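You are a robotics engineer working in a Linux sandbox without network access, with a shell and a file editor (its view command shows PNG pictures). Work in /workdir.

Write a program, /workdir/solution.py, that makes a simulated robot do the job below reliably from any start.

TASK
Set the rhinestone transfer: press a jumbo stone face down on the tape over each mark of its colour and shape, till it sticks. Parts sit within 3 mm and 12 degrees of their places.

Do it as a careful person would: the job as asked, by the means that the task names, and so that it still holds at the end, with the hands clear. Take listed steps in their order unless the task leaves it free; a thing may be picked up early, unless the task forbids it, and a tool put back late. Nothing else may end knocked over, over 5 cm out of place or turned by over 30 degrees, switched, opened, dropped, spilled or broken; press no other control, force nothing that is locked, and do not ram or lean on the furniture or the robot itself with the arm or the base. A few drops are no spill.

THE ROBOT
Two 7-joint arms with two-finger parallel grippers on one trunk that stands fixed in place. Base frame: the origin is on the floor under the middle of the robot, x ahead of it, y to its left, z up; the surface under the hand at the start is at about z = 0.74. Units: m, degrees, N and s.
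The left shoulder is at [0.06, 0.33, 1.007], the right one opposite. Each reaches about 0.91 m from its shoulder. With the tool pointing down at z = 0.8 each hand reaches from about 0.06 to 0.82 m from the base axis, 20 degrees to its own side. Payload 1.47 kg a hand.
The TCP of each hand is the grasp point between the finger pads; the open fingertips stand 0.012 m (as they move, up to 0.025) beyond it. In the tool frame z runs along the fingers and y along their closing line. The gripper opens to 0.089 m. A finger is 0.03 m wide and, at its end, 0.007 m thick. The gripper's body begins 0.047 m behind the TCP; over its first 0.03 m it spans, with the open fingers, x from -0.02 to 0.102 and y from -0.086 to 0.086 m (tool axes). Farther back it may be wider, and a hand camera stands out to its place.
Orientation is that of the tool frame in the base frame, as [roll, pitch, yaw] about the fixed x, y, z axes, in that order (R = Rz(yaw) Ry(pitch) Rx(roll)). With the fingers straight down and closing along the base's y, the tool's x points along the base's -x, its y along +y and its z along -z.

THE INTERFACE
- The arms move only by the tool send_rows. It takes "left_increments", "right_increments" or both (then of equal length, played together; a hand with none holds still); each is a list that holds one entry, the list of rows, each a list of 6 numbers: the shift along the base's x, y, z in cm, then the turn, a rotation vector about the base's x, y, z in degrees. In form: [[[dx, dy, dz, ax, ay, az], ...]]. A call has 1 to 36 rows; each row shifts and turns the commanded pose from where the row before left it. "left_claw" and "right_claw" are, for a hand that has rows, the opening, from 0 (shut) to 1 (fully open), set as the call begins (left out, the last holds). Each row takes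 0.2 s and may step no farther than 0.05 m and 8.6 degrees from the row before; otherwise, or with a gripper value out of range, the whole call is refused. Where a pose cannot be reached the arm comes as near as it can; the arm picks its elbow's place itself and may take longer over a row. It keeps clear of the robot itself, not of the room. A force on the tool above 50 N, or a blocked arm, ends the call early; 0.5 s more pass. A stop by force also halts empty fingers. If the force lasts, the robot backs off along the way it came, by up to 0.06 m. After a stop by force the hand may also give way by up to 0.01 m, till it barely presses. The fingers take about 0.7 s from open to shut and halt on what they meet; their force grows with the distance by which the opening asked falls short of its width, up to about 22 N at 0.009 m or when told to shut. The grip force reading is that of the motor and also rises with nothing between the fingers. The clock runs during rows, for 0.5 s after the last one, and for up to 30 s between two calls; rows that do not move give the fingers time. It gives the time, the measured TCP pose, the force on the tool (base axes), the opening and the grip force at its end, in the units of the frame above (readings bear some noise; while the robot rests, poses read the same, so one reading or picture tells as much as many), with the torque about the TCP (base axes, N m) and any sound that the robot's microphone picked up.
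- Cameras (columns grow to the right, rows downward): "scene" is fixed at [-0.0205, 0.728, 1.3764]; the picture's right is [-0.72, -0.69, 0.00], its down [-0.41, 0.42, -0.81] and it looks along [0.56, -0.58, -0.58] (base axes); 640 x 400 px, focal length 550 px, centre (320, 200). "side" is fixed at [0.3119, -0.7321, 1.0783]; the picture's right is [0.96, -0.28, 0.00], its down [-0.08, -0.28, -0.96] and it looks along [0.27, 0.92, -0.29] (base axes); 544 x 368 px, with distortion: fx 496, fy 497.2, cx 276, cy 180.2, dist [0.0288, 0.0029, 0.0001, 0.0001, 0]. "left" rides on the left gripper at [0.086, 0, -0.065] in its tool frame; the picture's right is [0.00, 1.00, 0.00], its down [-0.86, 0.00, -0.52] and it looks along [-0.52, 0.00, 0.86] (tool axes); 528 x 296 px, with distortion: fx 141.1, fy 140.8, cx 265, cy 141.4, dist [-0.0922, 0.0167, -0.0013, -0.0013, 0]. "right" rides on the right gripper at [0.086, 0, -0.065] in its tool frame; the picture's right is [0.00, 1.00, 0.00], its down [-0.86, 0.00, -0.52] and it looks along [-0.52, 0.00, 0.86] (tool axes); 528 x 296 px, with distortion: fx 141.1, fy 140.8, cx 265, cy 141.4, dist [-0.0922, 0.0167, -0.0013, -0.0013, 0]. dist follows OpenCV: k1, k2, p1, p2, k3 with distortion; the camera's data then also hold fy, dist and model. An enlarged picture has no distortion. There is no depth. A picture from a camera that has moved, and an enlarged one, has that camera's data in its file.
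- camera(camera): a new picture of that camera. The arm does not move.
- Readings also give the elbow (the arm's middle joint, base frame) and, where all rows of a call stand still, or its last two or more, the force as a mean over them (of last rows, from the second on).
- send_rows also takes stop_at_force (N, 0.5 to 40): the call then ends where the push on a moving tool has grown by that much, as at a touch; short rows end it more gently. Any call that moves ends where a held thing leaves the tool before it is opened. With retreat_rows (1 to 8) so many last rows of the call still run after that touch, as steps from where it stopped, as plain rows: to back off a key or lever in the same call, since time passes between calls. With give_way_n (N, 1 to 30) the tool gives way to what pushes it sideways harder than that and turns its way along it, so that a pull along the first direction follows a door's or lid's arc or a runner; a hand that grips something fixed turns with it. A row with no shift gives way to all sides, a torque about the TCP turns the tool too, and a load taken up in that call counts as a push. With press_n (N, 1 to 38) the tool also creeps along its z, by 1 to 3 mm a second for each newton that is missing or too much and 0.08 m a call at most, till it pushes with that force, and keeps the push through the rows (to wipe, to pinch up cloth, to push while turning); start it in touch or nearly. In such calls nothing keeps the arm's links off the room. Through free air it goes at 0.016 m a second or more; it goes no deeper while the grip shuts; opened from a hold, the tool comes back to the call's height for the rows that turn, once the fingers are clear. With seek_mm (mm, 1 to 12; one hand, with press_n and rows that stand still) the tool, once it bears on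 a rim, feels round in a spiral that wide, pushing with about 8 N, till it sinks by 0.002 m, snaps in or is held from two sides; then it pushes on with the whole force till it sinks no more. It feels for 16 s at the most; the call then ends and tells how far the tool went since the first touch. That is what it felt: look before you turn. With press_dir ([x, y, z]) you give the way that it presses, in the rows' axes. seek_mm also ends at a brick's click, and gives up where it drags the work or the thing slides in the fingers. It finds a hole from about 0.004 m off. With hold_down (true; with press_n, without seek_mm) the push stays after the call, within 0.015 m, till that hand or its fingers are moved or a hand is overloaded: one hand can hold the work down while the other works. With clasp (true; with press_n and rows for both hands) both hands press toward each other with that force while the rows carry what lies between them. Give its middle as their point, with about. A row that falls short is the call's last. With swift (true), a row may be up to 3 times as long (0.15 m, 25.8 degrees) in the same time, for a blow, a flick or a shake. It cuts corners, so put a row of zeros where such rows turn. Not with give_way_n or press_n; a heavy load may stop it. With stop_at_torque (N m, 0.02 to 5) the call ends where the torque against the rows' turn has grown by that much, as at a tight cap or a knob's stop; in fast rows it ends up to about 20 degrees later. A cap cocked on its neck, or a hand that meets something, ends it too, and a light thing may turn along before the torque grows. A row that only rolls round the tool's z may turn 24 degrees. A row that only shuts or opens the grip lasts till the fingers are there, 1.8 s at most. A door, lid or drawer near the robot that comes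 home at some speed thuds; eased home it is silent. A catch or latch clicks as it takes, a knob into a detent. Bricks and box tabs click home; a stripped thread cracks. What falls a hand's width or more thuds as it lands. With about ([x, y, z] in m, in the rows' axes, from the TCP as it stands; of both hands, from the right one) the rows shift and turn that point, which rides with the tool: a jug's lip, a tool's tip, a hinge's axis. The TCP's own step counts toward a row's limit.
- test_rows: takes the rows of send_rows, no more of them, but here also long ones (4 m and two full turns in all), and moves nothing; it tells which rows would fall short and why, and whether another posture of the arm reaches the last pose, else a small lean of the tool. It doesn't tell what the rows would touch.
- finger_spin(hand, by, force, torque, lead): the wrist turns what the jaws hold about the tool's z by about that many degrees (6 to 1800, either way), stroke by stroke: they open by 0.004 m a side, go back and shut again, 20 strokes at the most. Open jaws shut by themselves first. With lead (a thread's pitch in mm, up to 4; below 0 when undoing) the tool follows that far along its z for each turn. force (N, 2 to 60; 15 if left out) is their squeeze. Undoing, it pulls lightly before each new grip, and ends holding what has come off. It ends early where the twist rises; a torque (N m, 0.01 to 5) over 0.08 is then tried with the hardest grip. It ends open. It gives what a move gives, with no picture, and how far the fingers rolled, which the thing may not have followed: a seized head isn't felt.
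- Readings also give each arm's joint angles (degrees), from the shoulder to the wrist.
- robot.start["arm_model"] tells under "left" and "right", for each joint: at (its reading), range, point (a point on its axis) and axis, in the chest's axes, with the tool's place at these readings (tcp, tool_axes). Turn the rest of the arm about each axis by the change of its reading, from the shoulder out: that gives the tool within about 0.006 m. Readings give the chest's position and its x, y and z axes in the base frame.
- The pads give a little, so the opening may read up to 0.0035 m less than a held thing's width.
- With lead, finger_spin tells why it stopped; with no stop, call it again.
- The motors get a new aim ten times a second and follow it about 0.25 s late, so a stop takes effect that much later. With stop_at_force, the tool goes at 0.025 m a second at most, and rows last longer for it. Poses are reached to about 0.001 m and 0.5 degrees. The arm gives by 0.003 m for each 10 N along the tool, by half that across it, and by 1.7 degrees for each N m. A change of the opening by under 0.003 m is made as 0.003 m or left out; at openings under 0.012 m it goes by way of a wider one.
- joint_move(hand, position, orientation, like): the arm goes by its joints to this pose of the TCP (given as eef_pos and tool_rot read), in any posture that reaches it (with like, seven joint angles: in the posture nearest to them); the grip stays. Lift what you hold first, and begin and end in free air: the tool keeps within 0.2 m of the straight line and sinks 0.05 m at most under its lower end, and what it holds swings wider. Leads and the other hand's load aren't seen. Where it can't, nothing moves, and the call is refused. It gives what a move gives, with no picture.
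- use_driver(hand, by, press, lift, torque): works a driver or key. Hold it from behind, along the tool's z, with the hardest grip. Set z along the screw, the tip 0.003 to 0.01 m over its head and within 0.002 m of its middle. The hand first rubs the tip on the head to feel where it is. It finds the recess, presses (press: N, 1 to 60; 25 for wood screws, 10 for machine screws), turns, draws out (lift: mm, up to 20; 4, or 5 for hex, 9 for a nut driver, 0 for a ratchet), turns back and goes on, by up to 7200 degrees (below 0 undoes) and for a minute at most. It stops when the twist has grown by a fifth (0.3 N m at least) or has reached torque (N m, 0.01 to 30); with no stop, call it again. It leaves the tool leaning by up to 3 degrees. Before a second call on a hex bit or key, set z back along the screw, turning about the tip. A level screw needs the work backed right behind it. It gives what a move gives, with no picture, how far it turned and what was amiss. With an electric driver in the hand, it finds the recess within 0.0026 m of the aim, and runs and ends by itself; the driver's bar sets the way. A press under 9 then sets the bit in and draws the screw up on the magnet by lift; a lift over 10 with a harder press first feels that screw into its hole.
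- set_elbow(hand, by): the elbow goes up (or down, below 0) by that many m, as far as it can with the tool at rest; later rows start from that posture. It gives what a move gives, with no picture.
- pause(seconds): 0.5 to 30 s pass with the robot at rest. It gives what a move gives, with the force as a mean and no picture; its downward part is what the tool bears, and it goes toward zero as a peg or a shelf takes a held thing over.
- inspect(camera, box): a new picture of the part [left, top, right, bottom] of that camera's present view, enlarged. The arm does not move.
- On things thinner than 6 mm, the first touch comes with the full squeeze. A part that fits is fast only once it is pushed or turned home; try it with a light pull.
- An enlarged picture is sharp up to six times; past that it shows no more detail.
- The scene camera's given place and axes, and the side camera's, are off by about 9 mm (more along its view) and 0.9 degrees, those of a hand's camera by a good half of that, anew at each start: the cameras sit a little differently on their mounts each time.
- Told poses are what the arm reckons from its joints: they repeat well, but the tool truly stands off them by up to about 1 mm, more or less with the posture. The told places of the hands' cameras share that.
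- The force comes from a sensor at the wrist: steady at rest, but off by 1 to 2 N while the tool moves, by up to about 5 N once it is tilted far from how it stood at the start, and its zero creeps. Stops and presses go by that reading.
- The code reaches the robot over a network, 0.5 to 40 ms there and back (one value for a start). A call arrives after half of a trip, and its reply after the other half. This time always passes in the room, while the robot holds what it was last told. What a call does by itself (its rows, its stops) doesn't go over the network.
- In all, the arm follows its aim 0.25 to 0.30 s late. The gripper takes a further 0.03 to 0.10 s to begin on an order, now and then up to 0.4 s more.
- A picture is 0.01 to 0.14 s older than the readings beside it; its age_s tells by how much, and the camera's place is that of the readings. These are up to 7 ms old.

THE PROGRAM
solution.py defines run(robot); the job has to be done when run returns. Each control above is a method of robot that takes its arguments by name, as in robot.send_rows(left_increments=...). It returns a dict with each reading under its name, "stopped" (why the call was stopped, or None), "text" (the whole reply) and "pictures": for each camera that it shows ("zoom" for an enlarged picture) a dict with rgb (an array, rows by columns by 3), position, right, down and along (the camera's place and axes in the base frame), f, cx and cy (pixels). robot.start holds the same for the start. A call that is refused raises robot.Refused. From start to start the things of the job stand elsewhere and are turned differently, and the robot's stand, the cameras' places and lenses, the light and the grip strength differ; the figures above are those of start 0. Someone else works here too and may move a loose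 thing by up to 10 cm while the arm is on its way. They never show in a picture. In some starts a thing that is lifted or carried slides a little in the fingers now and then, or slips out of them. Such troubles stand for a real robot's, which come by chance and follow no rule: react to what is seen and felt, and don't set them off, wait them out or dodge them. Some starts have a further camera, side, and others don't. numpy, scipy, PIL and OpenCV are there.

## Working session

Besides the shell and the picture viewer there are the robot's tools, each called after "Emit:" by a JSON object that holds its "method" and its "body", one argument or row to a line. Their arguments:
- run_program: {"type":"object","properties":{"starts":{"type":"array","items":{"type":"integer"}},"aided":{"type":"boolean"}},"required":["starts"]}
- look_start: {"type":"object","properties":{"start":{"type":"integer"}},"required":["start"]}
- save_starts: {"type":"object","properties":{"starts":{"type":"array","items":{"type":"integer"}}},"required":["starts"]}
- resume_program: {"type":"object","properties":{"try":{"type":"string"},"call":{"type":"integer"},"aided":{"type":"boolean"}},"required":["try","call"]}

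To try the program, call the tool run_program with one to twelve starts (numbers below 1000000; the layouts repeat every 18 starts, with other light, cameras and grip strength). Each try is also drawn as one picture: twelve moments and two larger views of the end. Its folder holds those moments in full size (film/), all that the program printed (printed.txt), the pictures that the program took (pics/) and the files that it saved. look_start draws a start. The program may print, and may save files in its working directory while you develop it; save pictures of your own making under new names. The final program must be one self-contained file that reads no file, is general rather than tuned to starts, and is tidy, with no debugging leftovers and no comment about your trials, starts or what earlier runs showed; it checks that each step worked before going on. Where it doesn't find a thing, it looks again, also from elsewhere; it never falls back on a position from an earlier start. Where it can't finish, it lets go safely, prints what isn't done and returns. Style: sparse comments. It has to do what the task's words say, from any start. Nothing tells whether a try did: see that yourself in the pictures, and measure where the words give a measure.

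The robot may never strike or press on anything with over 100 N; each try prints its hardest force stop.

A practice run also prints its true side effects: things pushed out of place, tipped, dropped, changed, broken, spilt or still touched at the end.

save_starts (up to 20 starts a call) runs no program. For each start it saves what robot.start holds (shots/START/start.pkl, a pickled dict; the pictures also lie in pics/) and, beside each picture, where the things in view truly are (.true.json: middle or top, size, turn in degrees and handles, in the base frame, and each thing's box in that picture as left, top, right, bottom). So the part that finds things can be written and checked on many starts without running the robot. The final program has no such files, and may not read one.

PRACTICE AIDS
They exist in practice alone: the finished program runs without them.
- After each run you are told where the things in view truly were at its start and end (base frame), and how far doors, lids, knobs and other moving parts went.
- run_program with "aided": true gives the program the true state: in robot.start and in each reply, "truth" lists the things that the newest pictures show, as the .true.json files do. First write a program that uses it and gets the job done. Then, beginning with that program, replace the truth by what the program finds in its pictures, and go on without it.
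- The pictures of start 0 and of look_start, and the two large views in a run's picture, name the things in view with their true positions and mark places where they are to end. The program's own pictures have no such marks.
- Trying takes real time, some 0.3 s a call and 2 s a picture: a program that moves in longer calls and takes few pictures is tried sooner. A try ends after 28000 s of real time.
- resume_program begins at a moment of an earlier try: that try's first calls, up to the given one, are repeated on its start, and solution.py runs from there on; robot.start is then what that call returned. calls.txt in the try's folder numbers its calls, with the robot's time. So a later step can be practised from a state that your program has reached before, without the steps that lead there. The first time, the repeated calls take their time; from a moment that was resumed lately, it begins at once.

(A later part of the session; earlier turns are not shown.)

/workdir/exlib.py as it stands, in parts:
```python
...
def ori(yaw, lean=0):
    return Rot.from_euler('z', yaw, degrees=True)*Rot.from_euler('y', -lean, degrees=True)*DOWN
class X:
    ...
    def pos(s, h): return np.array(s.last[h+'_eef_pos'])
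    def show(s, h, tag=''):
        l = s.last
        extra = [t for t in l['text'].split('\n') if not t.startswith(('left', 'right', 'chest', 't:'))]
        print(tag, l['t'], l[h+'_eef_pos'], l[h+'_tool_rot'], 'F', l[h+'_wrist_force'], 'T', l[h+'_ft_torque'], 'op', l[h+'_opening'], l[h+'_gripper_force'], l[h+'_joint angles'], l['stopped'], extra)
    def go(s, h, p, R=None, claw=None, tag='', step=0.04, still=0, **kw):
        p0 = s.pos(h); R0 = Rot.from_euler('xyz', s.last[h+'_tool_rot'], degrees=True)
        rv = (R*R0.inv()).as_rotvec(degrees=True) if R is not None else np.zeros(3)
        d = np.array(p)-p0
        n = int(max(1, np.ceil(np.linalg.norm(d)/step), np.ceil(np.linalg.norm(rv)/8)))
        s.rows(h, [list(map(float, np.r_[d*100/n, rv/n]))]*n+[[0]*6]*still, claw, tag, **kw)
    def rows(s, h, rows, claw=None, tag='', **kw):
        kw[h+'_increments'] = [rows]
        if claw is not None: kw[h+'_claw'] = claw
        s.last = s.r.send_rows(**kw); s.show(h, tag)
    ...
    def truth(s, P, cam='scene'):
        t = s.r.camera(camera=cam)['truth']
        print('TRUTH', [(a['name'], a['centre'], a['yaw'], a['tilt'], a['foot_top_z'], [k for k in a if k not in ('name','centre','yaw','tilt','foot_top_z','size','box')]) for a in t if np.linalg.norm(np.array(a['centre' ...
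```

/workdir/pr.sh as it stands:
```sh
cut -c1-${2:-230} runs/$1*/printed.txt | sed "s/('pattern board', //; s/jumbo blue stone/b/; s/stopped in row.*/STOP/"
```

```bash
cd /workdir; sh pr.sh 009 260 | sed -E 's/T \[[^]]*\] //; s/(op [0-9.]+ [0-9.]+) \[[^]]*\]/\1/'
```

```text
 29.4 [0.5277, 0.1017, 0.7859] [179.9, 0.4, -159.7] F [-0.1, 0.0, -0.2] op 0.02 22.4 None ['2.45 times; it has an f, cx and cy of its own']
pull0.5 33.0 [0.5278, 0.102, 0.7894] [179.9, 0.4, -159.7] F [0.1, 0.1, -0.3] op 0.02 21.9 None []
TRUTH [[0.565, 0.085, 0.746], -90.0, 0, [0.74, 0.752], []), ('b', [0.528, 0.102, 0.766], 104.0, 1, [0.761, 0.77], [])]
 34.2 [0.5281, 0.1016, 0.7829] [-179.8, -0.1, -160.2] F [-0.1, 0.1, -0.1] op 0.02 21.3 None []
set 37.0 [0.5283, 0.1019, 0.7799] [-179.9, -0.1, -160.2] F [-0.2, 0.1, -0.2] op 0.02 22.0 STOP
pull0.5 40.5 [0.5282, 0.102, 0.7831] [-179.8, -0.1, -160.2] F [-0.1, -0.1, -0.3] op 0.02 21.7 None []
TRUTH [[0.565, 0.085, 0.746], -90.0, 0, [0.74, 0.752], []), ('b', [0.528, 0.102, 0.76], 104.0, 0, [0.755, 0.764], [])]
 41.7 [0.5282, 0.102, 0.7831] [-179.9, -0.1, -160.2] F [-0.2, -0.2, -0.2] op 0.02 22.1 None []
set 44.6 [0.529, 0.1015, 0.7803] [-179.9, -0.1, -160.2] F [0.4, -0.1, -1.4] op 0.02 21.8 STOP
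open 46.0 [0.529, 0.1015, 0.7802] [-179.9, -0.1, -159.7] F [0.2, -0.1, 0.2] op 0.0255 0.0 None []
up 46.8 [0.5275, 0.1019, 0.791] [-179.9, -0.1, -160.3] F [-0.1, 0.0, -0.1] op 0.0255 0.0 None []
shut 48.1 [0.5276, 0.1021, 0.7921] [-179.9, -0.1, -160.3] F [-0.1, 0.0, -0.1] op 0.0 17.6 None []
touch 50.4 [0.528, 0.1023, 0.7854] [-179.9, -0.1, -160.3] F [0.0, -0.1, 0.2] op 0.0 17.6 STOP
PRESS3 57.0 [0.5285, 0.1017, 0.7852] [-179.9, -0.1, -160.3] F [-0.3, -0.3, 3.4] op 0.0 16.0 None []
up 57.9 [0.5275, 0.1016, 0.7952] [-179.9, -0.1, -160.3] F [0.0, -0.1, -0.2] op 0.0 17.8 None []
up 59.1 [0.5288, 0.1014, 0.7952] [179.9, 0.4, -159.8] F [-0.3, 0.0, 0.0] op 0.028 0.0 None []
TRUTH [[0.565, 0.085, 0.746], -90.0, 0, [0.74, 0.752], []), ('b', [0.529, 0.101, 0.756], 104.0, 0, [0.752, 0.761], [])]
down 60.1 [0.5281, 0.102, 0.7809] [-180.0, -0.2, -160.2] F [-0.3, -0.1, 0.1] op 0.028 0.2 None []
grip 61.4 [0.528, 0.1017, 0.781] [-180.0, -0.2, -160.2] F [-0.1, -1.2, 0.0] op 0.02 22.2 None []
pull0.5 63.1 [0.528, 0.1018, 0.7811] [179.9, -0.2, -160.2] F [-0.2, -0.1, -0.2] op 0.02 22.0 STOP
pull0.5 66.7 [0.528, 0.1017, 0.7841] [-180.0, -0.2, -160.2] F [-0.2, -0.1, 0.0] op 0.02 22.3 None []
TRUTH [[0.565, 0.085, 0.746], -90.0, 0, [0.74, 0.752], []), ('b', [0.528, 0.102, 0.76], 104.0, 0, [0.755, 0.764], [])]
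 67.9 [0.5281, 0.1019, 0.7831] [-180.0, -0.2, -160.2] F [-0.1, 0.2, 0.0] op 0.02 22.1 None []
set 70.5 [0.5279, 0.1018, 0.7808] [-180.0, -0.2, -160.2] F [0.0, -0.1, 0.0] op 0.02 21.8 STOP
open 71.8 [0.5279, 0.1018, 0.7808] [180.0, -0.2, -160.0] F [0.0, -0.2, 0.1] op 0.0255 0.1 None []
up 72.7 [0.5283, 0.1024, 0.7919] [179.7, 0.3, -160.0] F [-0.4, 0.2, -0.1] op 0.0255 0.1 None []
shut 74.1 [0.5283, 0.1023, 0.792] [179.7, 0.3, -160.0] F [-0.2, 0.0, -0.2] op 0.0 18.1 None []
touch 76.5 [0.5282, 0.1017, 0.7853] [179.7, 0.2, -160.0] F [-0.2, 0.1, 0.4] op 0.0 18.2 STOP
PRESS6 83.0 [0.5287, 0.1014, 0.7852] [179.9, 0.3, -160.0] F [-1.0, -0.1, 6.6] op 0.0 16.0 None []
up 84.0 [0.5284, 0.1017, 0.795] [179.7, 0.3, -160.0] F [0.0, 0.3, 0.0] op 0.0 17.9 None []
up 85.2 [0.5285, 0.1018, 0.7954] [-180.0, -0.2, -160.0] F [0.1, 0.0, -0.2] op 0.028 0.0 None []
TRUTH [[0.565, 0.085, 0.746], -90.0, 0, [0.74, 0.752], []), ('b', [0.528, 0.102, 0.757], 104.0, 0, [0.752, 0.761], [])]
down 86.2 [0.5278, 0.1016, 0.7803] [-179.7, 0.0, -159.9] F [-0.1, 0.1, -0.2] op 0.028 0.1 None []
grip 87.5 [0.528, 0.1021, 0.7804] [-179.7, 0.0, -159.9] F [-0.2, 0.0, 0.0] op 0.02 21.8 None []
pull0.5 88.9 [0.528, 0.1021, 0.7804] [-179.7, 0.0, -159.9] F [-0.3, 0.1, 0.0] op 0.02 21.9 STOP
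pull0.5 90.4 [0.528, 0.1021, 0.7804] [-179.7, 0.0, -159.9] F [-0.2, 0.0, -0.1] op 0.02 22.5 STOP
pull0.8 91.9 [0.528, 0.1021, 0.7804] [-179.7, 0.0, -159.9] F [-0.3, 0.1, -0.2] op 0.02 21.5 STOP
pull1.2 95.5 [0.5281, 0.1019, 0.7833] [-179.7, 0.0, -159.9] F [-0.1, 0.1, 0.1] op 0.02 22.2 None []
TRUTH [[0.565, 0.085, 0.746], -90.0, 0, [0.74, 0.752], []), ('b', [0.528, 0.102, 0.76], 104.0, 0, [0.755, 0.764], [])]
 96.6 [0.5282, 0.1019, 0.7833] [179.9, -0.2, -159.9] F [-0.1, 0.1, -0.1] op 0.02 22.3 None []
set 99.3 [0.5284, 0.1019, 0.7803] [179.9, -0.2, -159.9] F [-0.1, -0.2, 0.4] op 0.02 22.4 STOP
open 100.7 [0.5283, 0.1019, 0.7803] [179.9, -0.2, -159.9] F [0.0, 0.1, -0.1] op 0.0255 0.0 None []
up 101.4 [0.5275, 0.1019, 0.792] [-179.8, 0.4, -159.9] F [-0.1, 0.1, 0.1] op 0.0255 0.0 None []
shut 103.0 [0.5276, 0.1019, 0.792] [-179.9, 0.4, -159.9] F [0.0, 0.1, 0.0] op 0.0 18.0 None []
touch 105.3 [0.5275, 0.1017, 0.7854] [-179.9, 0.4, -159.9] F [-0.4, 0.0, 0.0] op 0.0 18.2 STOP
PRESS12 111.8 [0.5289, 0.1014, 0.7852] [-179.7, 0.4, -159.9] F [-3.9, 2.5, 13.3] op 0.0 16.3 None []
up 112.8 [0.5275, 0.1022, 0.7951] [-179.9, 0.4, -159.9] F [0.0, -0.2, -0.2] op 0.0 18.3 None []
up 114.0 [0.5287, 0.1011, 0.7956] [-179.8, -0.1, -160.2] F [-0.3, 0.2, -0.2] op 0.028 0.1 None []
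TRUTH [[0.565, 0.085, 0.746], -90.0, 0, [0.74, 0.752], []), ('b', [0.529, 0.101, 0.756], 103.0, 0, [0.752, 0.761], [])]
down 115.0 [0.5283, 0.1013, 0.7804] [179.7, -0.3, -160.1] F [0.1, -0.1, 0.0] op 0.028 0.1 None []
grip 116.3 [0.5283, 0.1013, 0.7806] [179.7, -0.3, -160.1] F [-0.2, -0.1, 0.7] op 0.02 21.8 None []
pull0.5 117.0 [0.5283, 0.1013, 0.7806] [179.7, -0.3, -160.1] F [-0.3, 0.0, 0.2] op 0.02 22.1 STOP
pull0.5 117.8 [0.5282, 0.1013, 0.7806] [179.7, -0.3, -160.1] F [-0.7, 0.3, 0.6] op 0.02 21.8 STOP
pull0.8 119.3 [0.5281, 0.1013, 0.7806] [179.7, -0.3, -160.1] F [-0.2, 0.0, -0.1] op 0.02 21.9 STOP
pull1.2 120.8 [0.5282, 0.1013, 0.7806] [179.7, -0.3, -160.1] F [-0.2, 0.0, -0.2] op 0.02 21.4 STOP
pull2 124.3 [0.5281, 0.1015, 0.7839] [179.7, -0.3, -160.1] F [-0.2, -0.1, 0.0] op 0.02 21.3 None []
TRUTH [[0.564, 0.085, 0.746], -90.0, 0, [0.74, 0.752], []), ('b', [0.529, 0.102, 0.76], 103.0, 0, [0.755, 0.764], [])]
 125.5 [0.5281, 0.1015, 0.7828] [180.0, 0.3, -160.1] F [-0.3, 0.0, -0.2] op 0.02 22.2 None []
set 127.7 [0.528, 0.1014, 0.7807] [179.9, 0.3, -160.1] F [-0.1, 0.0, 0.1] op 0.02 21.9 STOP
open 129.1 [0.528, 0.1014, 0.7807] [180.0, 0.3, -160.1] F [-0.1, 0.1, 0.0] op 0.0255 0.1 None []
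up 129.8 [0.5286, 0.1022, 0.7919] [-179.9, -0.2, -159.6] F [0.0, -0.1, -0.2] op 0.0255 0.1 None []
shut 131.2 [0.5287, 0.1022, 0.7919] [-179.9, -0.2, -159.6] F [-0.2, 0.1, -0.1] op 0.0 18.1 None []
touch 133.5 [0.5291, 0.102, 0.7856] [-179.9, -0.2, -159.6] F [-0.1, -0.2, 0.2] op 0.0 18.0 STOP
PRESS22 140.1 [0.5311, 0.1007, 0.7849] [-179.4, 0.0, -159.6] F [-5.0, 2.1, 21.3] op 0.0 15.9 None []
up 141.1 [0.5284, 0.1023, 0.7955] [-179.9, -0.2, -159.6] F [-0.2, 0.1, 0.0] op 0.0 18.0 None []
up 142.2 [0.5277, 0.1016, 0.7956] [179.9, 0.3, -160.1] F [-0.3, -0.2, -0.3] op 0.028 0.1 None []
TRUTH [[0.565, 0.085, 0.746], -90.0, 0, [0.74, 0.752], []), ('b', [0.53, 0.101, 0.756], 103.0, 0, [0.752, 0.761], [])]
down 143.2 [0.5284, 0.1018, 0.7798] [-179.9, -0.2, -160.1] F [-0.4, 0.0, 0.0] op 0.028 0.1 None []
grip 144.6 [0.5284, 0.1017, 0.7802] [-179.9, -0.2, -160.1] F [-0.8, 0.7, 0.4] op 0.02 22.3 None []
pull0.5 145.8 [0.5283, 0.1017, 0.7802] [-179.9, -0.2, -160.1] F [-1.1, 1.2, 0.3] op 0.02 22.0 STOP
pull0.5 149.4 [0.5282, 0.1018, 0.7833] [-179.9, -0.2, -160.1] F [-0.3, 0.1, -0.2] op 0.02 22.1 None []
TRUTH [[0.564, 0.086, 0.746], -90.0, 0, [0.74, 0.752], []), ('b', [0.529, 0.102, 0.76], 103.0, 0, [0.755, 0.764], [])]
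```

```bash
cd /workdir; cat exlib.py > solution.py; cat >> solution.py <<'E'
def run(robot):
    x = X(robot); h = 'left'
    M = np.array([0.5282, 0.1017]); R = ori(20)
    x.show(h)
    x.go(h, [*M, 0.7815], R, still=2)
    for F in (1, 1.5, 2, 2.5, 3, 4, 5, 7):
        x.rows(h, [[0]*6]*14, tag=f'PRESS{F}', press_n=F)
        for k in range(30):
            x.rows(h, [[0,0,0.015,0,0,0]]*2+[[0]*6]*2, tag='   up')
            if k == 0: z0 = x.pos(h)[2]
            if x.pos(h)[2] > z0+0.0008: break
E
```

```text
(no output)
```

Emit:
{"method": "resume_program", "body": {
  "try": "runs/004_start0",
  "call": 28
}}

```text
start 0: the program ran to its end; ended at 176 s after 96 calls; force stops 0; side effects: tr blue is still touched; picture: runs/010_start0/film.png
truly, at the start (base frame, m): pattern board middle [0.565, 0.085, 0.746], turned -90.0 degrees; jumbo orange stone middle [0.422, 0.043, 0.744], turned 66.0 degrees; jumbo orange stone middle [0.765, -0.195, 0.744], turned 132.0 degrees; jumbo orange stone middle [0.635, -0.086, 0.744], turned 88.0 degrees; jumbo orange stone middle [0.72, -0.077, 0.744], turned -96.0 degrees; jumbo orange stone middle [0.348, -0.196, 0.744], turned 41.0 degrees; jumbo orange stone middle [0.412, -0.084, 0.744], turned 87.0 degrees; jumbo orange stone middle [0.715, -0.157, 0.744], turned 136.0 degrees; jumbo orange stone middle [0.443, -0.176, 0.744], turned 71.0 degrees; jumbo blue stone middle [0.609, 0.391, 0.744], turned 7.0 degrees; jumbo blue stone middle [0.317, 0.233, 0.744], turned 140.0 degrees; jumbo blue stone middle [0.394, 0.163, 0.744], turned 104.0 degrees; jumbo blue stone middle [0.438, 0.342, 0.744], turned -88.0 degrees; jumbo blue stone middle [0.48, 0.488, 0.744], turned -2.0 degrees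; jumbo blue stone middle [0.372, 0.301, 0.744], turned -106.0 degrees; jumbo blue stone middle [0.565, 0.289, 0.748], turned -15.0 degrees
truly, at the end (base frame, m): pattern board middle [0.561, 0.087, 0.746], turned -90.0 degrees; jumbo orange stone middle [0.422, 0.043, 0.744], turned 66.0 degrees; jumbo orange stone middle [0.765, -0.195, 0.744], turned 132.0 degrees; jumbo orange stone middle [0.635, -0.086, 0.744], turned 88.0 degrees; jumbo orange stone middle [0.72, -0.077, 0.744], turned -96.0 degrees; jumbo orange stone middle [0.348, -0.196, 0.744], turned 41.0 degrees; jumbo orange stone middle [0.412, -0.084, 0.744], turned 87.0 degrees; jumbo orange stone middle [0.715, -0.157, 0.744], turned 136.0 degrees; jumbo orange stone middle [0.443, -0.176, 0.744], turned 71.0 degrees; jumbo blue stone middle [0.609, 0.391, 0.744], turned 7.0 degrees; jumbo blue stone middle [0.317, 0.233, 0.744], turned 140.0 degrees; jumbo blue stone middle [0.528, 0.102, 0.758], turned 102.0 degrees; jumbo blue stone middle [0.438, 0.342, 0.744], turned -88.0 degrees; jumbo blue stone middle [0.48, 0.488, 0.744], turned -2.0 degrees; jumbo blue stone middle [0.372, 0.301, 0.744], turned -106.0 degrees; jumbo blue stone middle [0.565, 0.289, 0.748], turned -15.0 degrees
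-160.2] F [0.6, 1.6, 3.0] T [0.08, -0.04, 0.0] op 0.0195 22.5 [58.0, 30.6, -33.6, 115.6, 25.5, 41.0, -151.9] None []
   up 158.3 [0.5289, 0.1022, 0.7779] [-179.9, 0.0, -160.2] F [0.8, 1.5, 2.6] T [0.08, -0.06, 0.01] op 0.0195 21.5 [58.0, 30.6, -33.6, 115.6, 25.5, 41.0, -151.9] None []
   up 159.7 [0.5287, 0.1021, 0.7779] [-179.9, 0.0, -160.2] F [0.0, 1.7, 3.6] T [0.07, -0.04, 0.01] op 0.0195 22.0 [58.0, 30.6, -33.6, 115.6, 25.5, 41.0, -151.9] None []
   up 161.1 [0.5282, 0.1017, 0.778] [-179.9, -0.1, -160.3] F [-0.7, -0.2, 1.0] T [0.04, -0.03, 0.0] op 0.0195 22.0 [57.9, 30.5, -33.5, 115.7, 25.6, 41.1, -151.9] None []
   up 162.4 [0.5282, 0.1017, 0.778] [-179.9, -0.1, -160.3] F [-1.5, -1.2, 0.6] T [0.04, -0.01, 0.01] op 0.0195 21.9 [57.9, 30.5, -33.5, 115.6, 25.6, 41.1, -151.9] None []
   up 163.8 [0.5282, 0.1019, 0.778] [-179.9, -0.1, -160.3] F [-1.4, -1.0, 0.4] T [0.0, 0.02, 0.0] op 0.0195 21.5 [57.9, 30.5, -33.5, 115.6, 25.6, 41.1, -152.0] None []
   up 165.2 [0.5282, 0.1019, 0.778] [-179.9, -0.1, -160.3] F [-1.7, -1.0, 0.4] T [0.04, 0.01, 0.01] op 0.0195 22.2 [57.9, 30.5, -33.5, 115.6, 25.6, 41.1, -152.0] None []
   up 166.5 [0.5282, 0.1019, 0.778] [-179.9, -0.1, -160.3] F [-1.8, -0.9, 0.5] T [0.03, 0.01, 0.01] op 0.0195 22.1 [57.9, 30.5, -33.5, 115.6, 25.6, 41.1, -152.0] None []
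   up 167.9 [0.5283, 0.1019, 0.778] [-179.9, -0.1, -160.2] F [-1.8, -0.8, 0.1] T [0.01, -0.01, 0.0] op 0.0195 21.9 [57.9, 30.5, -33.5, 115.6, 25.6, 41.1, -152.0] None []
   up 169.3 [0.5283, 0.102, 0.7788] [-179.9, -0.1, -160.2] F [-0.4, -0.1, -0.1] T [0.01, -0.06, 0.0] op 0.0195 21.6 [58.0, 30.4, -33.6, 115.7, 25.5, 41.1, -151.8] None []
   up 170.6 [0.5284, 0.102, 0.7788] [-179.9, -0.1, -160.2] F [-0.3, -0.3, -0.2] T [0.05, -0.03, 0.0] op 0.0195 21.0 [58.0, 30.4, -33.6, 115.7, 25.5, 41.1, -151.8] None []
   up 172.0 [0.5284, 0.102, 0.7788] [-179.9, -0.1, -160.2] F [-0.3, -0.1, -0.1] T [0.02, -0.04, 0.0] op 0.0195 21.8 [58.0, 30.4, -33.6, 115.7, 25.5, 41.1, -151.8] None []
   up 173.3 [0.5284, 0.102, 0.7788] [-179.9, -0.1, -160.2] F [-0.3, 0.1, -0.2] T [0.0, -0.04, -0.01] op 0.0195 22.3 [58.0, 30.4, -33.6, 115.7, 25.5, 41.1, -151.8] None []
   up 174.7 [0.5284, 0.102, 0.7788] [-179.9, -0.1, -160.2] F [-0.2, 0.0, 0.0] T [-0.01, -0.02, 0.01] op 0.0195 22.1 [58.0, 30.4, -33.6, 115.7, 25.5, 41.1, -151.8] None []
   up 176.1 [0.5283, 0.1017, 0.7799] [-179.9, -0.1, -160.2] F [-0.3, -0.1, 0.0] T [0.01, -0.03, 0.0] op 0.0195 21.7 [58.0, 30.3, -33.7, 115.7, 25.3, 41.2, -151.8] None []
```

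```bash
cd /workdir; sh pr.sh 010 260 | sed -E 's/T \[[^]]*\] //; s/(op [0-9.]+ [0-9.]+) \[[^]]*\]/\1/; s/\] \[[^]]*\] F/] F/; s/ op .*//'
```

```text
 29.4 [0.5277, 0.1018, 0.7861] F [-0.1, 0.0, -0.2]
 30.6 [0.529, 0.1022, 0.7816] F [0.0, 0.0, -0.3]
PRESS1 34.0 [0.5292, 0.1022, 0.7801] F [0.5, 0.1, 1.0]
   up 35.3 [0.5292, 0.1022, 0.7801] F [-0.8, 0.4, 3.3]
   up 36.7 [0.5292, 0.1023, 0.7801] F [-0.6, 0.5, 2.8]
   up 38.0 [0.5291, 0.1023, 0.7801] F [0.0, -0.1, 0.3]
   up 39.4 [0.529, 0.1023, 0.7801] F [-0.3, 0.1, -0.8]
   up 40.8 [0.5292, 0.1023, 0.7801] F [0.2, 0.0, -0.2]
   up 42.1 [0.5292, 0.1023, 0.7801] F [0.0, -0.2, -0.2]
   up 43.5 [0.5292, 0.1023, 0.7801] F [0.0, -0.1, -0.3]
   up 44.9 [0.5293, 0.1022, 0.781] F [0.1, 0.1, -0.1]
PRESS1.5 48.2 [0.5284, 0.1019, 0.7797] F [-1.3, 0.4, 3.0]
   up 49.6 [0.5283, 0.1018, 0.7796] F [0.2, -0.2, -0.2]
   up 50.9 [0.5284, 0.1019, 0.7796] F [0.1, -0.1, 0.0]
   up 52.3 [0.5284, 0.1019, 0.7796] F [0.1, 0.0, -0.1]
   up 53.7 [0.5284, 0.1019, 0.7796] F [-0.1, -0.1, -0.1]
   up 55.0 [0.5283, 0.1019, 0.7796] F [0.0, -0.1, -0.1]
   up 56.4 [0.5283, 0.1019, 0.7796] F [0.0, -0.1, -0.2]
   up 57.8 [0.5281, 0.1017, 0.7808] F [-0.2, 0.1, -0.2]
PRESS2 61.1 [0.5287, 0.1017, 0.7796] F [-0.8, 0.2, 2.6]
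   up 62.5 [0.5286, 0.1018, 0.7797] F [-0.5, 0.0, 0.4]
   up 63.9 [0.5286, 0.1018, 0.7797] F [-0.7, 0.0, 0.4]
   up 65.2 [0.5285, 0.1018, 0.7797] F [-1.1, 0.2, 0.2]
   up 66.6 [0.5285, 0.1018, 0.7797] F [-1.1, 0.1, -0.3]
   up 67.9 [0.5285, 0.1018, 0.7797] F [-1.4, 0.3, 0.6]
   up 69.3 [0.5284, 0.1018, 0.7797] F [-1.7, 0.5, 0.4]
   up 70.7 [0.5283, 0.102, 0.7806] F [-0.1, 0.0, -0.1]
PRESS2.5 74.0 [0.5288, 0.1018, 0.7794] F [-0.9, 0.5, 2.7]
   up 75.4 [0.5287, 0.1018, 0.7794] F [-0.8, 0.4, 2.5]
   up 76.8 [0.5287, 0.1018, 0.7794] F [-0.9, 0.5, 2.7]
   up 78.1 [0.5287, 0.1018, 0.7794] F [-0.9, 0.4, 2.6]
   up 79.5 [0.5287, 0.1019, 0.7794] F [-1.0, 0.6, 2.8]
   up 80.8 [0.5286, 0.1019, 0.7795] F [-0.1, 0.1, 0.3]
   up 82.2 [0.5286, 0.1019, 0.7795] F [-0.4, 0.3, 0.3]
   up 83.6 [0.5286, 0.1019, 0.7795] F [-0.4, 0.4, 0.3]
   up 84.9 [0.5286, 0.1019, 0.7795] F [-0.5, 0.3, 0.2]
   up 86.3 [0.5286, 0.1019, 0.7795] F [-0.6, 0.3, 0.4]
   up 87.7 [0.5285, 0.1017, 0.7808] F [-0.1, 0.2, -0.4]
PRESS3 91.0 [0.5284, 0.1019, 0.7795] F [-1.2, 0.7, 2.7]
   up 92.4 [0.5282, 0.1019, 0.7795] F [-1.1, 0.6, 2.5]
   up 93.8 [0.5281, 0.102, 0.7795] F [-1.4, 0.9, 3.2]
   up 95.1 [0.528, 0.102, 0.7793] F [-1.5, 1.1, 0.8]
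   up 96.5 [0.5286, 0.1014, 0.7793] F [0.0, 0.0, -0.2]
   up 97.8 [0.5284, 0.1012, 0.7792] F [-0.1, 0.0, -0.1]
   up 99.2 [0.5285, 0.1013, 0.7792] F [-0.1, -0.2, -0.1]
   up 100.6 [0.5284, 0.1012, 0.7804] F [-0.1, -0.1, -0.1]
PRESS4 103.9 [0.5289, 0.1013, 0.779] F [-0.3, 0.0, 3.9]
   up 105.3 [0.5288, 0.1014, 0.779] F [-0.3, -0.1, 3.9]
   up 106.7 [0.5288, 0.1014, 0.779] F [-0.2, -0.2, 4.0]
   up 108.0 [0.5286, 0.1015, 0.7791] F [1.5, -1.3, 1.0]
   up 109.4 [0.5284, 0.1015, 0.7789] F [0.6, -0.9, 3.1]
   up 110.7 [0.5283, 0.1015, 0.7789] F [0.3, -0.8, 3.7]
   up 112.1 [0.5283, 0.1015, 0.7789] F [0.4, -0.9, 3.1]
   up 113.5 [0.5281, 0.1017, 0.7789] F [-0.6, 0.3, 2.0]
   up 114.8 [0.5281, 0.1018, 0.779] F [-1.0, 0.9, 0.3]
   up 116.2 [0.528, 0.1017, 0.779] F [-1.4, 1.1, 0.3]
   up 117.5 [0.528, 0.1017, 0.779] F [-1.7, 1.3, 0.3]
   up 118.9 [0.5285, 0.1013, 0.779] F [0.2, -0.2, 0.1]
   up 120.3 [0.5285, 0.1013, 0.779] F [0.5, -0.8, 0.1]
   up 121.6 [0.5284, 0.1015, 0.7802] F [0.1, 0.1, -0.1]
PRESS5 125.0 [0.5283, 0.1015, 0.7786] F [-1.5, 0.7, 2.8]
   up 126.4 [0.5284, 0.1014, 0.7783] F [-1.6, 0.7, 4.4]
   up 127.7 [0.5284, 0.1014, 0.7783] F [-1.2, 0.4, 4.0]
   up 129.1 [0.5283, 0.1015, 0.7783] F [-1.1, 0.5, 2.8]
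   up 130.5 [0.5283, 0.1015, 0.7783] F [-1.2, 0.5, 3.0]
   up 131.8 [0.5283, 0.1015, 0.7783] F [-1.4, 0.6, 3.0]
   up 133.2 [0.5282, 0.1015, 0.7783] F [-1.7, 0.6, 3.3]
   up 134.6 [0.5282, 0.1015, 0.7783] F [-1.7, 0.6, 3.3]
   up 135.9 [0.5281, 0.1015, 0.7784] F [-0.6, 0.2, 0.8]
   up 137.3 [0.528, 0.1015, 0.7784] F [-0.5, 0.1, -0.3]
   up 138.6 [0.528, 0.1015, 0.7784] F [-1.2, 0.3, 0.5]
   up 140.0 [0.528, 0.1016, 0.7784] F [-1.3, 0.4, 0.5]
   up 141.4 [0.528, 0.1016, 0.7784] F [-1.3, 0.3, 0.5]
   up 142.7 [0.5289, 0.1023, 0.7792] F [-0.4, 0.2, 0.0]
PRESS7 146.1 [0.5289, 0.1024, 0.7782] F [-3.5, 1.2, 6.3]
   up 147.4 [0.5293, 0.1023, 0.778] F [-1.1, 1.2, 4.8]
   up 148.8 [0.5293, 0.1024, 0.778] F [-0.9, 1.3, 4.3]
   up 150.2 [0.5292, 0.1023, 0.7779] F [-1.2, 1.2, 4.5]
   up 151.5 [0.5292, 0.1023, 0.7779] F [-0.7, 1.0, 4.1]
   up 152.9 [0.5292, 0.1023, 0.7779] F [-1.1, 1.3, 4.7]
   up 154.3 [0.5292, 0.1023, 0.7779] F [-1.1, 1.3, 4.5]
   up 155.6 [0.5291, 0.1023, 0.7779] F [0.5, 1.0, 2.8]
   up 157.0 [0.5291, 0.1023, 0.7779] F [0.6, 1.6, 3.0]
   up 158.3 [0.5289, 0.1022, 0.7779] F [0.8, 1.5, 2.6]
   up 159.7 [0.5287, 0.1021, 0.7779] F [0.0, 1.7, 3.6]
   up 161.1 [0.5282, 0.1017, 0.778] F [-0.7, -0.2, 1.0]
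   up 162.4 [0.5282, 0.1017, 0.778] F [-1.5, -1.2, 0.6]
   up 163.8 [0.5282, 0.1019, 0.778] F [-1.4, -1.0, 0.4]
   up 165.2 [0.5282, 0.1019, 0.778] F [-1.7, -1.0, 0.4]
   up 166.5 [0.5282, 0.1019, 0.778] F [-1.8, -0.9, 0.5]
   up 167.9 [0.5283, 0.1019, 0.778] F [-1.8, -0.8, 0.1]
   up 169.3 [0.5283, 0.102, 0.7788] F [-0.4, -0.1, -0.1]
   up 170.6 [0.5284, 0.102, 0.7788] F [-0.3, -0.3, -0.2]
   up 172.0 [0.5284, 0.102, 0.7788] F [-0.3, -0.1, -0.1]
   up 173.3 [0.5284, 0.102, 0.7788] F [-0.3, 0.1, -0.2]
   up 174.7 [0.5284, 0.102, 0.7788] F [-0.2, 0.0, 0.0]
   up 176.1 [0.5283, 0.1017, 0.7799] F [-0.3, -0.1, 0.0]
```

```bash
cd /workdir; cat exlib.py > solution.py; cat >> solution.py <<'E'
def run(robot):
    x = X(robot); h = 'left'
    M0 = np.array([0.5282, 0.1017]); R = ori(20)
    for off, F in ((0.0,1),(0.0,2),(0.0,4), (0.002,4), (0.004,4), (0.006,4), (0.010,4), (0.03,4), (0.03,7), (0,4)):
        M = M0+[0, -off]
        print('=== off', off, 'F', F)
        x.go(h, [*M, 0.785], R, still=1)
        x.go(h, [*M, 0.783], R, still=1)
        x.rows(h, [[0,0,-0.025,0,0,0]]*36, tag='set', stop_at_force=F)
        x.truth(M)
        for f in (0.7, 0.9, 1.1, 1.4, 1.8, 2.4):
            x.rows(h, [[0,0,0.02,0,0,0]]*17, tag=f'pull{f}', stop_at_force=f)
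            if not x.last['stopped']: break
E
```

```text
(no output)
```

Emit:
{"method": "resume_program", "body": {
  "try": "runs/004_start0",
  "call": 28,
  "aided": true
}}

```text
start 0: the program ran to its end; ended at 177 s after 81 calls; force stops 0; side effects: tr blue is still touched; picture: runs/011_start0/film.png
truly, at the start (base frame, m): pattern board middle [0.565, 0.085, 0.746], turned -90.0 degrees; jumbo orange stone middle [0.422, 0.043, 0.744], turned 66.0 degrees; jumbo orange stone middle [0.765, -0.195, 0.744], turned 132.0 degrees; jumbo orange stone middle [0.635, -0.086, 0.744], turned 88.0 degrees; jumbo orange stone middle [0.72, -0.077, 0.744], turned -96.0 degrees; jumbo orange stone middle [0.348, -0.196, 0.744], turned 41.0 degrees; jumbo orange stone middle [0.412, -0.084, 0.744], turned 87.0 degrees; jumbo orange stone middle [0.715, -0.157, 0.744], turned 136.0 degrees; jumbo orange stone middle [0.443, -0.176, 0.744], turned 71.0 degrees; jumbo blue stone middle [0.609, 0.391, 0.744], turned 7.0 degrees; jumbo blue stone middle [0.317, 0.233, 0.744], turned 140.0 degrees; jumbo blue stone middle [0.394, 0.163, 0.744], turned 104.0 degrees; jumbo blue stone middle [0.438, 0.342, 0.744], turned -88.0 degrees; jumbo blue stone middle [0.48, 0.488, 0.744], turned -2.0 degrees; jumbo blue stone middle [0.372, 0.301, 0.744], turned -106.0 degrees; jumbo blue stone middle [0.565, 0.289, 0.748], turned -15.0 degrees
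truly, at the end (base frame, m): pattern board middle [0.564, 0.085, 0.746], turned -90.0 degrees; jumbo orange stone middle [0.422, 0.043, 0.744], turned 66.0 degrees; jumbo orange stone middle [0.765, -0.195, 0.744], turned 132.0 degrees; jumbo orange stone middle [0.635, -0.086, 0.744], turned 88.0 degrees; jumbo orange stone middle [0.72, -0.077, 0.744], turned -96.0 degrees; jumbo orange stone middle [0.348, -0.196, 0.744], turned 41.0 degrees; jumbo orange stone middle [0.412, -0.084, 0.744], turned 87.0 degrees; jumbo orange stone middle [0.715, -0.157, 0.744], turned 136.0 degrees; jumbo orange stone middle [0.443, -0.176, 0.744], turned 71.0 degrees; jumbo blue stone middle [0.609, 0.391, 0.744], turned 7.0 degrees; jumbo blue stone middle [0.317, 0.233, 0.744], turned 140.0 degrees; jumbo blue stone middle [0.527, 0.102, 0.759], turned 103.0 degrees; jumbo blue stone middle [0.438, 0.342, 0.744], turned -88.0 degrees; jumbo blue stone middle [0.48, 0.488, 0.744], turned -2.0 degrees; jumbo blue stone middle [0.372, 0.301, 0.744], turned -106.0 degrees; jumbo blue stone middle [0.565, 0.289, 0.748], turned -15.0 degrees
ar along as the tool got ["stopped in row 5 (left hand): the force on the tool changed by as much as was asked; the commanded pose now lies on the row's line, as far along as the tool got"]
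pull2.4 164.2 [0.5285, 0.0715, 0.7829] [179.8, -0.4, -159.7] F [-0.4, -0.1, 0.0] T [0.01, -0.05, 0.0] op 0.0195 21.7 [58.0, 31.6, -31.3, 111.9, 23.7, 43.3, -146.9] None []
=== off 0 F 4
 165.3 [0.5279, 0.1024, 0.7852] [-179.7, -0.2, -160.1] F [-0.4, -0.1, 0.0] T [0.01, -0.04, 0.0] op 0.0195 21.7 [56.0, 28.8, -31.7, 116.0, 23.0, 41.3, -150.2] None []
 166.2 [0.5277, 0.102, 0.7833] [-180.0, 0.3, -160.2] F [-0.2, -0.1, -0.1] T [0.02, -0.04, 0.01] op 0.0195 22.3 [56.4, 29.0, -31.7, 116.2, 22.8, 40.6, -149.8] None []
set 172.0 [0.5278, 0.1018, 0.7796] [-180.0, 0.3, -160.1] F [-0.1, -0.2, 0.5] T [0.0, -0.05, 0.0] op 0.0195 21.7 [56.0, 29.4, -31.3, 116.1, 23.0, 40.3, -149.9] stopped in row 26 (left hand): the force on the tool changed by as much as was asked; the commanded pose now lies on the row's line, as far along as the tool got ["stopped in row 26 (left hand): the force on the tool changed by as much as was asked; the commanded pose now lies on the row's line, as far along as the tool got"]
TRUTH [('pattern board', [0.564, 0.085, 0.746], -90.0, 0, [0.74, 0.752], []), ('jumbo blue stone', [0.528, 0.102, 0.756], 103.0, 0, [0.752, 0.761], [])]
pull0.7 172.7 [0.5277, 0.1019, 0.7796] [-180.0, 0.3, -160.2] F [0.1, -0.3, -0.3] T [0.03, -0.03, 0.0] op 0.0195 21.9 [56.1, 29.4, -31.3, 116.2, 22.9, 40.2, -149.9] stopped in row 1 (left hand): the force on the tool changed by as much as was asked; the commanded pose now lies on the row's line, as far along as the tool got ["stopped in row 1 (left hand): the force on the tool changed by as much as was asked; the commanded pose now lies on the row's line, as far along as the tool got"]
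pull0.9 173.4 [0.5276, 0.1019, 0.7796] [-180.0, 0.3, -160.2] F [-0.9, 0.1, 0.4] T [0.05, -0.03, 0.0] op 0.0195 21.8 [56.1, 29.4, -31.3, 116.2, 22.9, 40.3, -149.9] stopped in row 1 (left hand): the force on the tool changed by as much as was asked; the commanded pose now lies on the row's line, as far along as the tool got ["stopped in row 1 (left hand): the force on the tool changed by as much as was asked; the commanded pose now lies on the row's line, as far along as the tool got"]
pull1.1 177.3 [0.5275, 0.1016, 0.7827] [-179.9, 0.3, -160.2] F [-0.5, -0.1, -0.1] T [0.02, -0.07, 0.0] op 0.0195 21.5 [56.2, 29.0, -31.5, 116.2, 22.6, 40.5, -149.7] None []
```

```bash
cd /workdir; sh pr.sh 011 260 | sed -E 's/T \[[^]]*\] //; s/ op .*(STOP|None).*/ \1/; s/\] \[[^]]*\] F/] F/' | grep -v '^ '
```

```text
=== off 0.0 F 1
set 35.5 [0.5277, 0.1019, 0.7801] F [0.0, 0.0, 0.0] STOP
TRUTH [[0.565, 0.085, 0.746], -90.0, 0, [0.74, 0.752], []), ('b', [0.527, 0.102, 0.757], 104.0, 0, [0.752, 0.761], [])]
pull0.7 37.0 [0.5277, 0.1019, 0.7801] F [0.0, 0.0, 0.0] STOP
pull0.9 38.5 [0.5277, 0.1019, 0.7801] F [0.0, 0.2, -0.1] STOP
pull1.1 40.0 [0.5278, 0.1019, 0.7801] F [0.0, 0.1, -0.1] STOP
pull1.4 43.9 [0.5276, 0.1019, 0.7831] F [0.1, -0.1, -0.2] None
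=== off 0.0 F 2
set 50.4 [0.5285, 0.1026, 0.7799] F [0.1, -0.1, 0.1] STOP
TRUTH [[0.565, 0.085, 0.746], -90.0, 0, [0.74, 0.752], []), ('b', [0.528, 0.102, 0.757], 104.0, 0, [0.752, 0.761], [])]
pull0.7 52.0 [0.5285, 0.1026, 0.7799] F [-0.1, -0.1, -0.1] STOP
pull0.9 53.5 [0.5285, 0.1026, 0.7799] F [0.1, -0.3, 0.1] STOP
pull1.1 55.0 [0.5285, 0.1026, 0.7799] F [0.0, -0.2, -0.2] STOP
pull1.4 58.9 [0.5285, 0.1026, 0.7829] F [-0.1, 0.0, -0.3] None
=== off 0.0 F 4
set 66.7 [0.5278, 0.102, 0.78] F [-0.2, 0.0, 0.4] STOP
TRUTH [[0.565, 0.085, 0.746], -90.0, 0, [0.74, 0.752], []), ('b', [0.527, 0.102, 0.756], 104.0, 0, [0.752, 0.761], [])]
pull0.7 67.4 [0.5278, 0.102, 0.78] F [-0.8, 0.2, 0.2] STOP
pull0.9 68.1 [0.528, 0.1019, 0.78] F [-0.3, 0.1, 0.5] STOP
pull1.1 69.6 [0.528, 0.1019, 0.78] F [0.1, -0.1, 0.0] STOP
pull1.4 71.1 [0.5279, 0.1019, 0.78] F [0.0, 0.1, -0.2] STOP
pull1.8 75.0 [0.5278, 0.1019, 0.7828] F [-0.3, 0.0, -0.1] None
=== off 0.002 F 4
set 82.5 [0.5281, 0.0999, 0.78] F [0.4, -0.1, 0.4] STOP
TRUTH [[0.565, 0.085, 0.746], -90.0, 0, [0.74, 0.752], []), ('b', [0.528, 0.1, 0.756], 104.0, 0, [0.752, 0.761], [])]
pull0.7 83.3 [0.5279, 0.0999, 0.7801] F [-0.4, 0.1, 0.6] STOP
pull0.9 84.8 [0.5279, 0.0999, 0.7801] F [-0.1, 0.2, 0.1] STOP
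pull1.1 86.3 [0.5279, 0.0999, 0.7801] F [-0.1, 0.0, -0.3] STOP
pull1.4 87.8 [0.5279, 0.0999, 0.7801] F [-0.2, 0.0, -0.2] STOP
pull1.8 91.8 [0.5281, 0.1002, 0.7829] F [-0.1, -0.1, -0.5] None
=== off 0.004 F 4
set 98.9 [0.5287, 0.0984, 0.7799] F [-0.1, 0.0, 0.6] STOP
TRUTH [[0.565, 0.085, 0.746], -90.0, 0, [0.74, 0.752], []), ('b', [0.528, 0.098, 0.756], 104.0, 0, [0.752, 0.761], [])]
pull0.7 99.7 [0.5287, 0.0984, 0.7799] F [-0.6, 0.1, 0.9] STOP
pull0.9 100.6 [0.5288, 0.0983, 0.78] F [-0.1, -0.1, 0.0] STOP
pull1.1 101.3 [0.5288, 0.0983, 0.7799] F [-0.3, 0.1, 0.5] STOP
pull1.4 102.3 [0.5288, 0.0983, 0.7799] F [-0.3, 0.2, 0.6] STOP
pull1.8 106.2 [0.5287, 0.0981, 0.783] F [0.0, 0.0, -0.1] None
=== off 0.006 F 4
set 112.8 [0.5279, 0.0956, 0.78] F [0.1, -0.1, 0.0] STOP
TRUTH [[0.565, 0.085, 0.746], -90.0, 0, [0.74, 0.752], []), ('b', [0.528, 0.095, 0.757], 103.0, 0, [0.752, 0.761], [])]
pull0.7 116.8 [0.5278, 0.0955, 0.7829] F [0.0, 0.1, -0.1] None
=== off 0.01 F 4
set 122.9 [0.5285, 0.0917, 0.7798] F [-0.4, -0.1, 0.1] STOP
TRUTH [[0.565, 0.085, 0.746], -90.0, 0, [0.74, 0.752], []), ('b', [0.528, 0.092, 0.757], 103.0, 0, [0.752, 0.761], [])]
pull0.7 123.8 [0.5285, 0.0917, 0.7798] F [-0.2, -0.2, -0.1] STOP
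pull0.9 124.9 [0.5286, 0.0917, 0.7798] F [-0.4, 0.0, 0.1] STOP
pull1.1 128.9 [0.5284, 0.0918, 0.7828] F [-0.2, -0.3, -0.2] None
=== off 0.03 F 4
set 135.3 [0.5288, 0.0724, 0.78] F [-0.3, 0.0, 0.0] STOP
TRUTH [[0.564, 0.085, 0.746], -90.0, 0, [0.74, 0.752], []), ('b', [0.529, 0.072, 0.757], 103.0, 0, [0.752, 0.761], [])]
pull0.7 136.1 [0.5287, 0.0724, 0.78] F [-0.6, 0.1, 0.4] STOP
pull0.9 137.6 [0.5288, 0.0725, 0.78] F [-0.3, 0.0, -0.2] STOP
pull1.1 139.1 [0.5288, 0.0725, 0.78] F [-0.2, -0.1, 0.0] STOP
pull1.4 140.6 [0.5288, 0.0725, 0.78] F [-0.3, 0.1, 0.1] STOP
pull1.8 144.6 [0.5285, 0.0726, 0.7829] F [-0.4, 0.1, 0.0] None
=== off 0.03 F 7
set 153.6 [0.5281, 0.0715, 0.7797] F [-0.5, -0.1, 0.7] STOP
TRUTH [[0.564, 0.085, 0.746], -90.0, 0, [0.74, 0.752], []), ('b', [0.528, 0.071, 0.756], 103.0, 0, [0.752, 0.761], [])]
pull0.7 154.2 [0.528, 0.0715, 0.7797] F [-0.7, 0.1, 0.7] STOP
pull0.9 155.7 [0.528, 0.0715, 0.7797] F [-0.3, -0.2, 0.1] STOP
pull1.1 157.2 [0.528, 0.0715, 0.7797] F [-0.6, 0.0, 0.0] STOP
pull1.4 158.7 [0.528, 0.0715, 0.7797] F [-0.6, -0.3, -0.1] STOP
pull1.8 160.2 [0.5281, 0.0715, 0.7798] F [-0.3, -0.2, 0.1] STOP
pull2.4 164.2 [0.5285, 0.0715, 0.7829] F [-0.4, -0.1, 0.0] None
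=== off 0 F 4
set 172.0 [0.5278, 0.1018, 0.7796] F [-0.1, -0.2, 0.5] STOP
TRUTH [[0.564, 0.085, 0.746], -90.0, 0, [0.74, 0.752], []), ('b', [0.528, 0.102, 0.756], 103.0, 0, [0.752, 0.761], [])]
pull0.7 172.7 [0.5277, 0.1019, 0.7796] F [0.1, -0.3, -0.3] STOP
pull0.9 173.4 [0.5276, 0.1019, 0.7796] F [-0.9, 0.1, 0.4] STOP
pull1.1 177.3 [0.5275, 0.1016, 0.7827] F [-0.5, -0.1, -0.1] None
```

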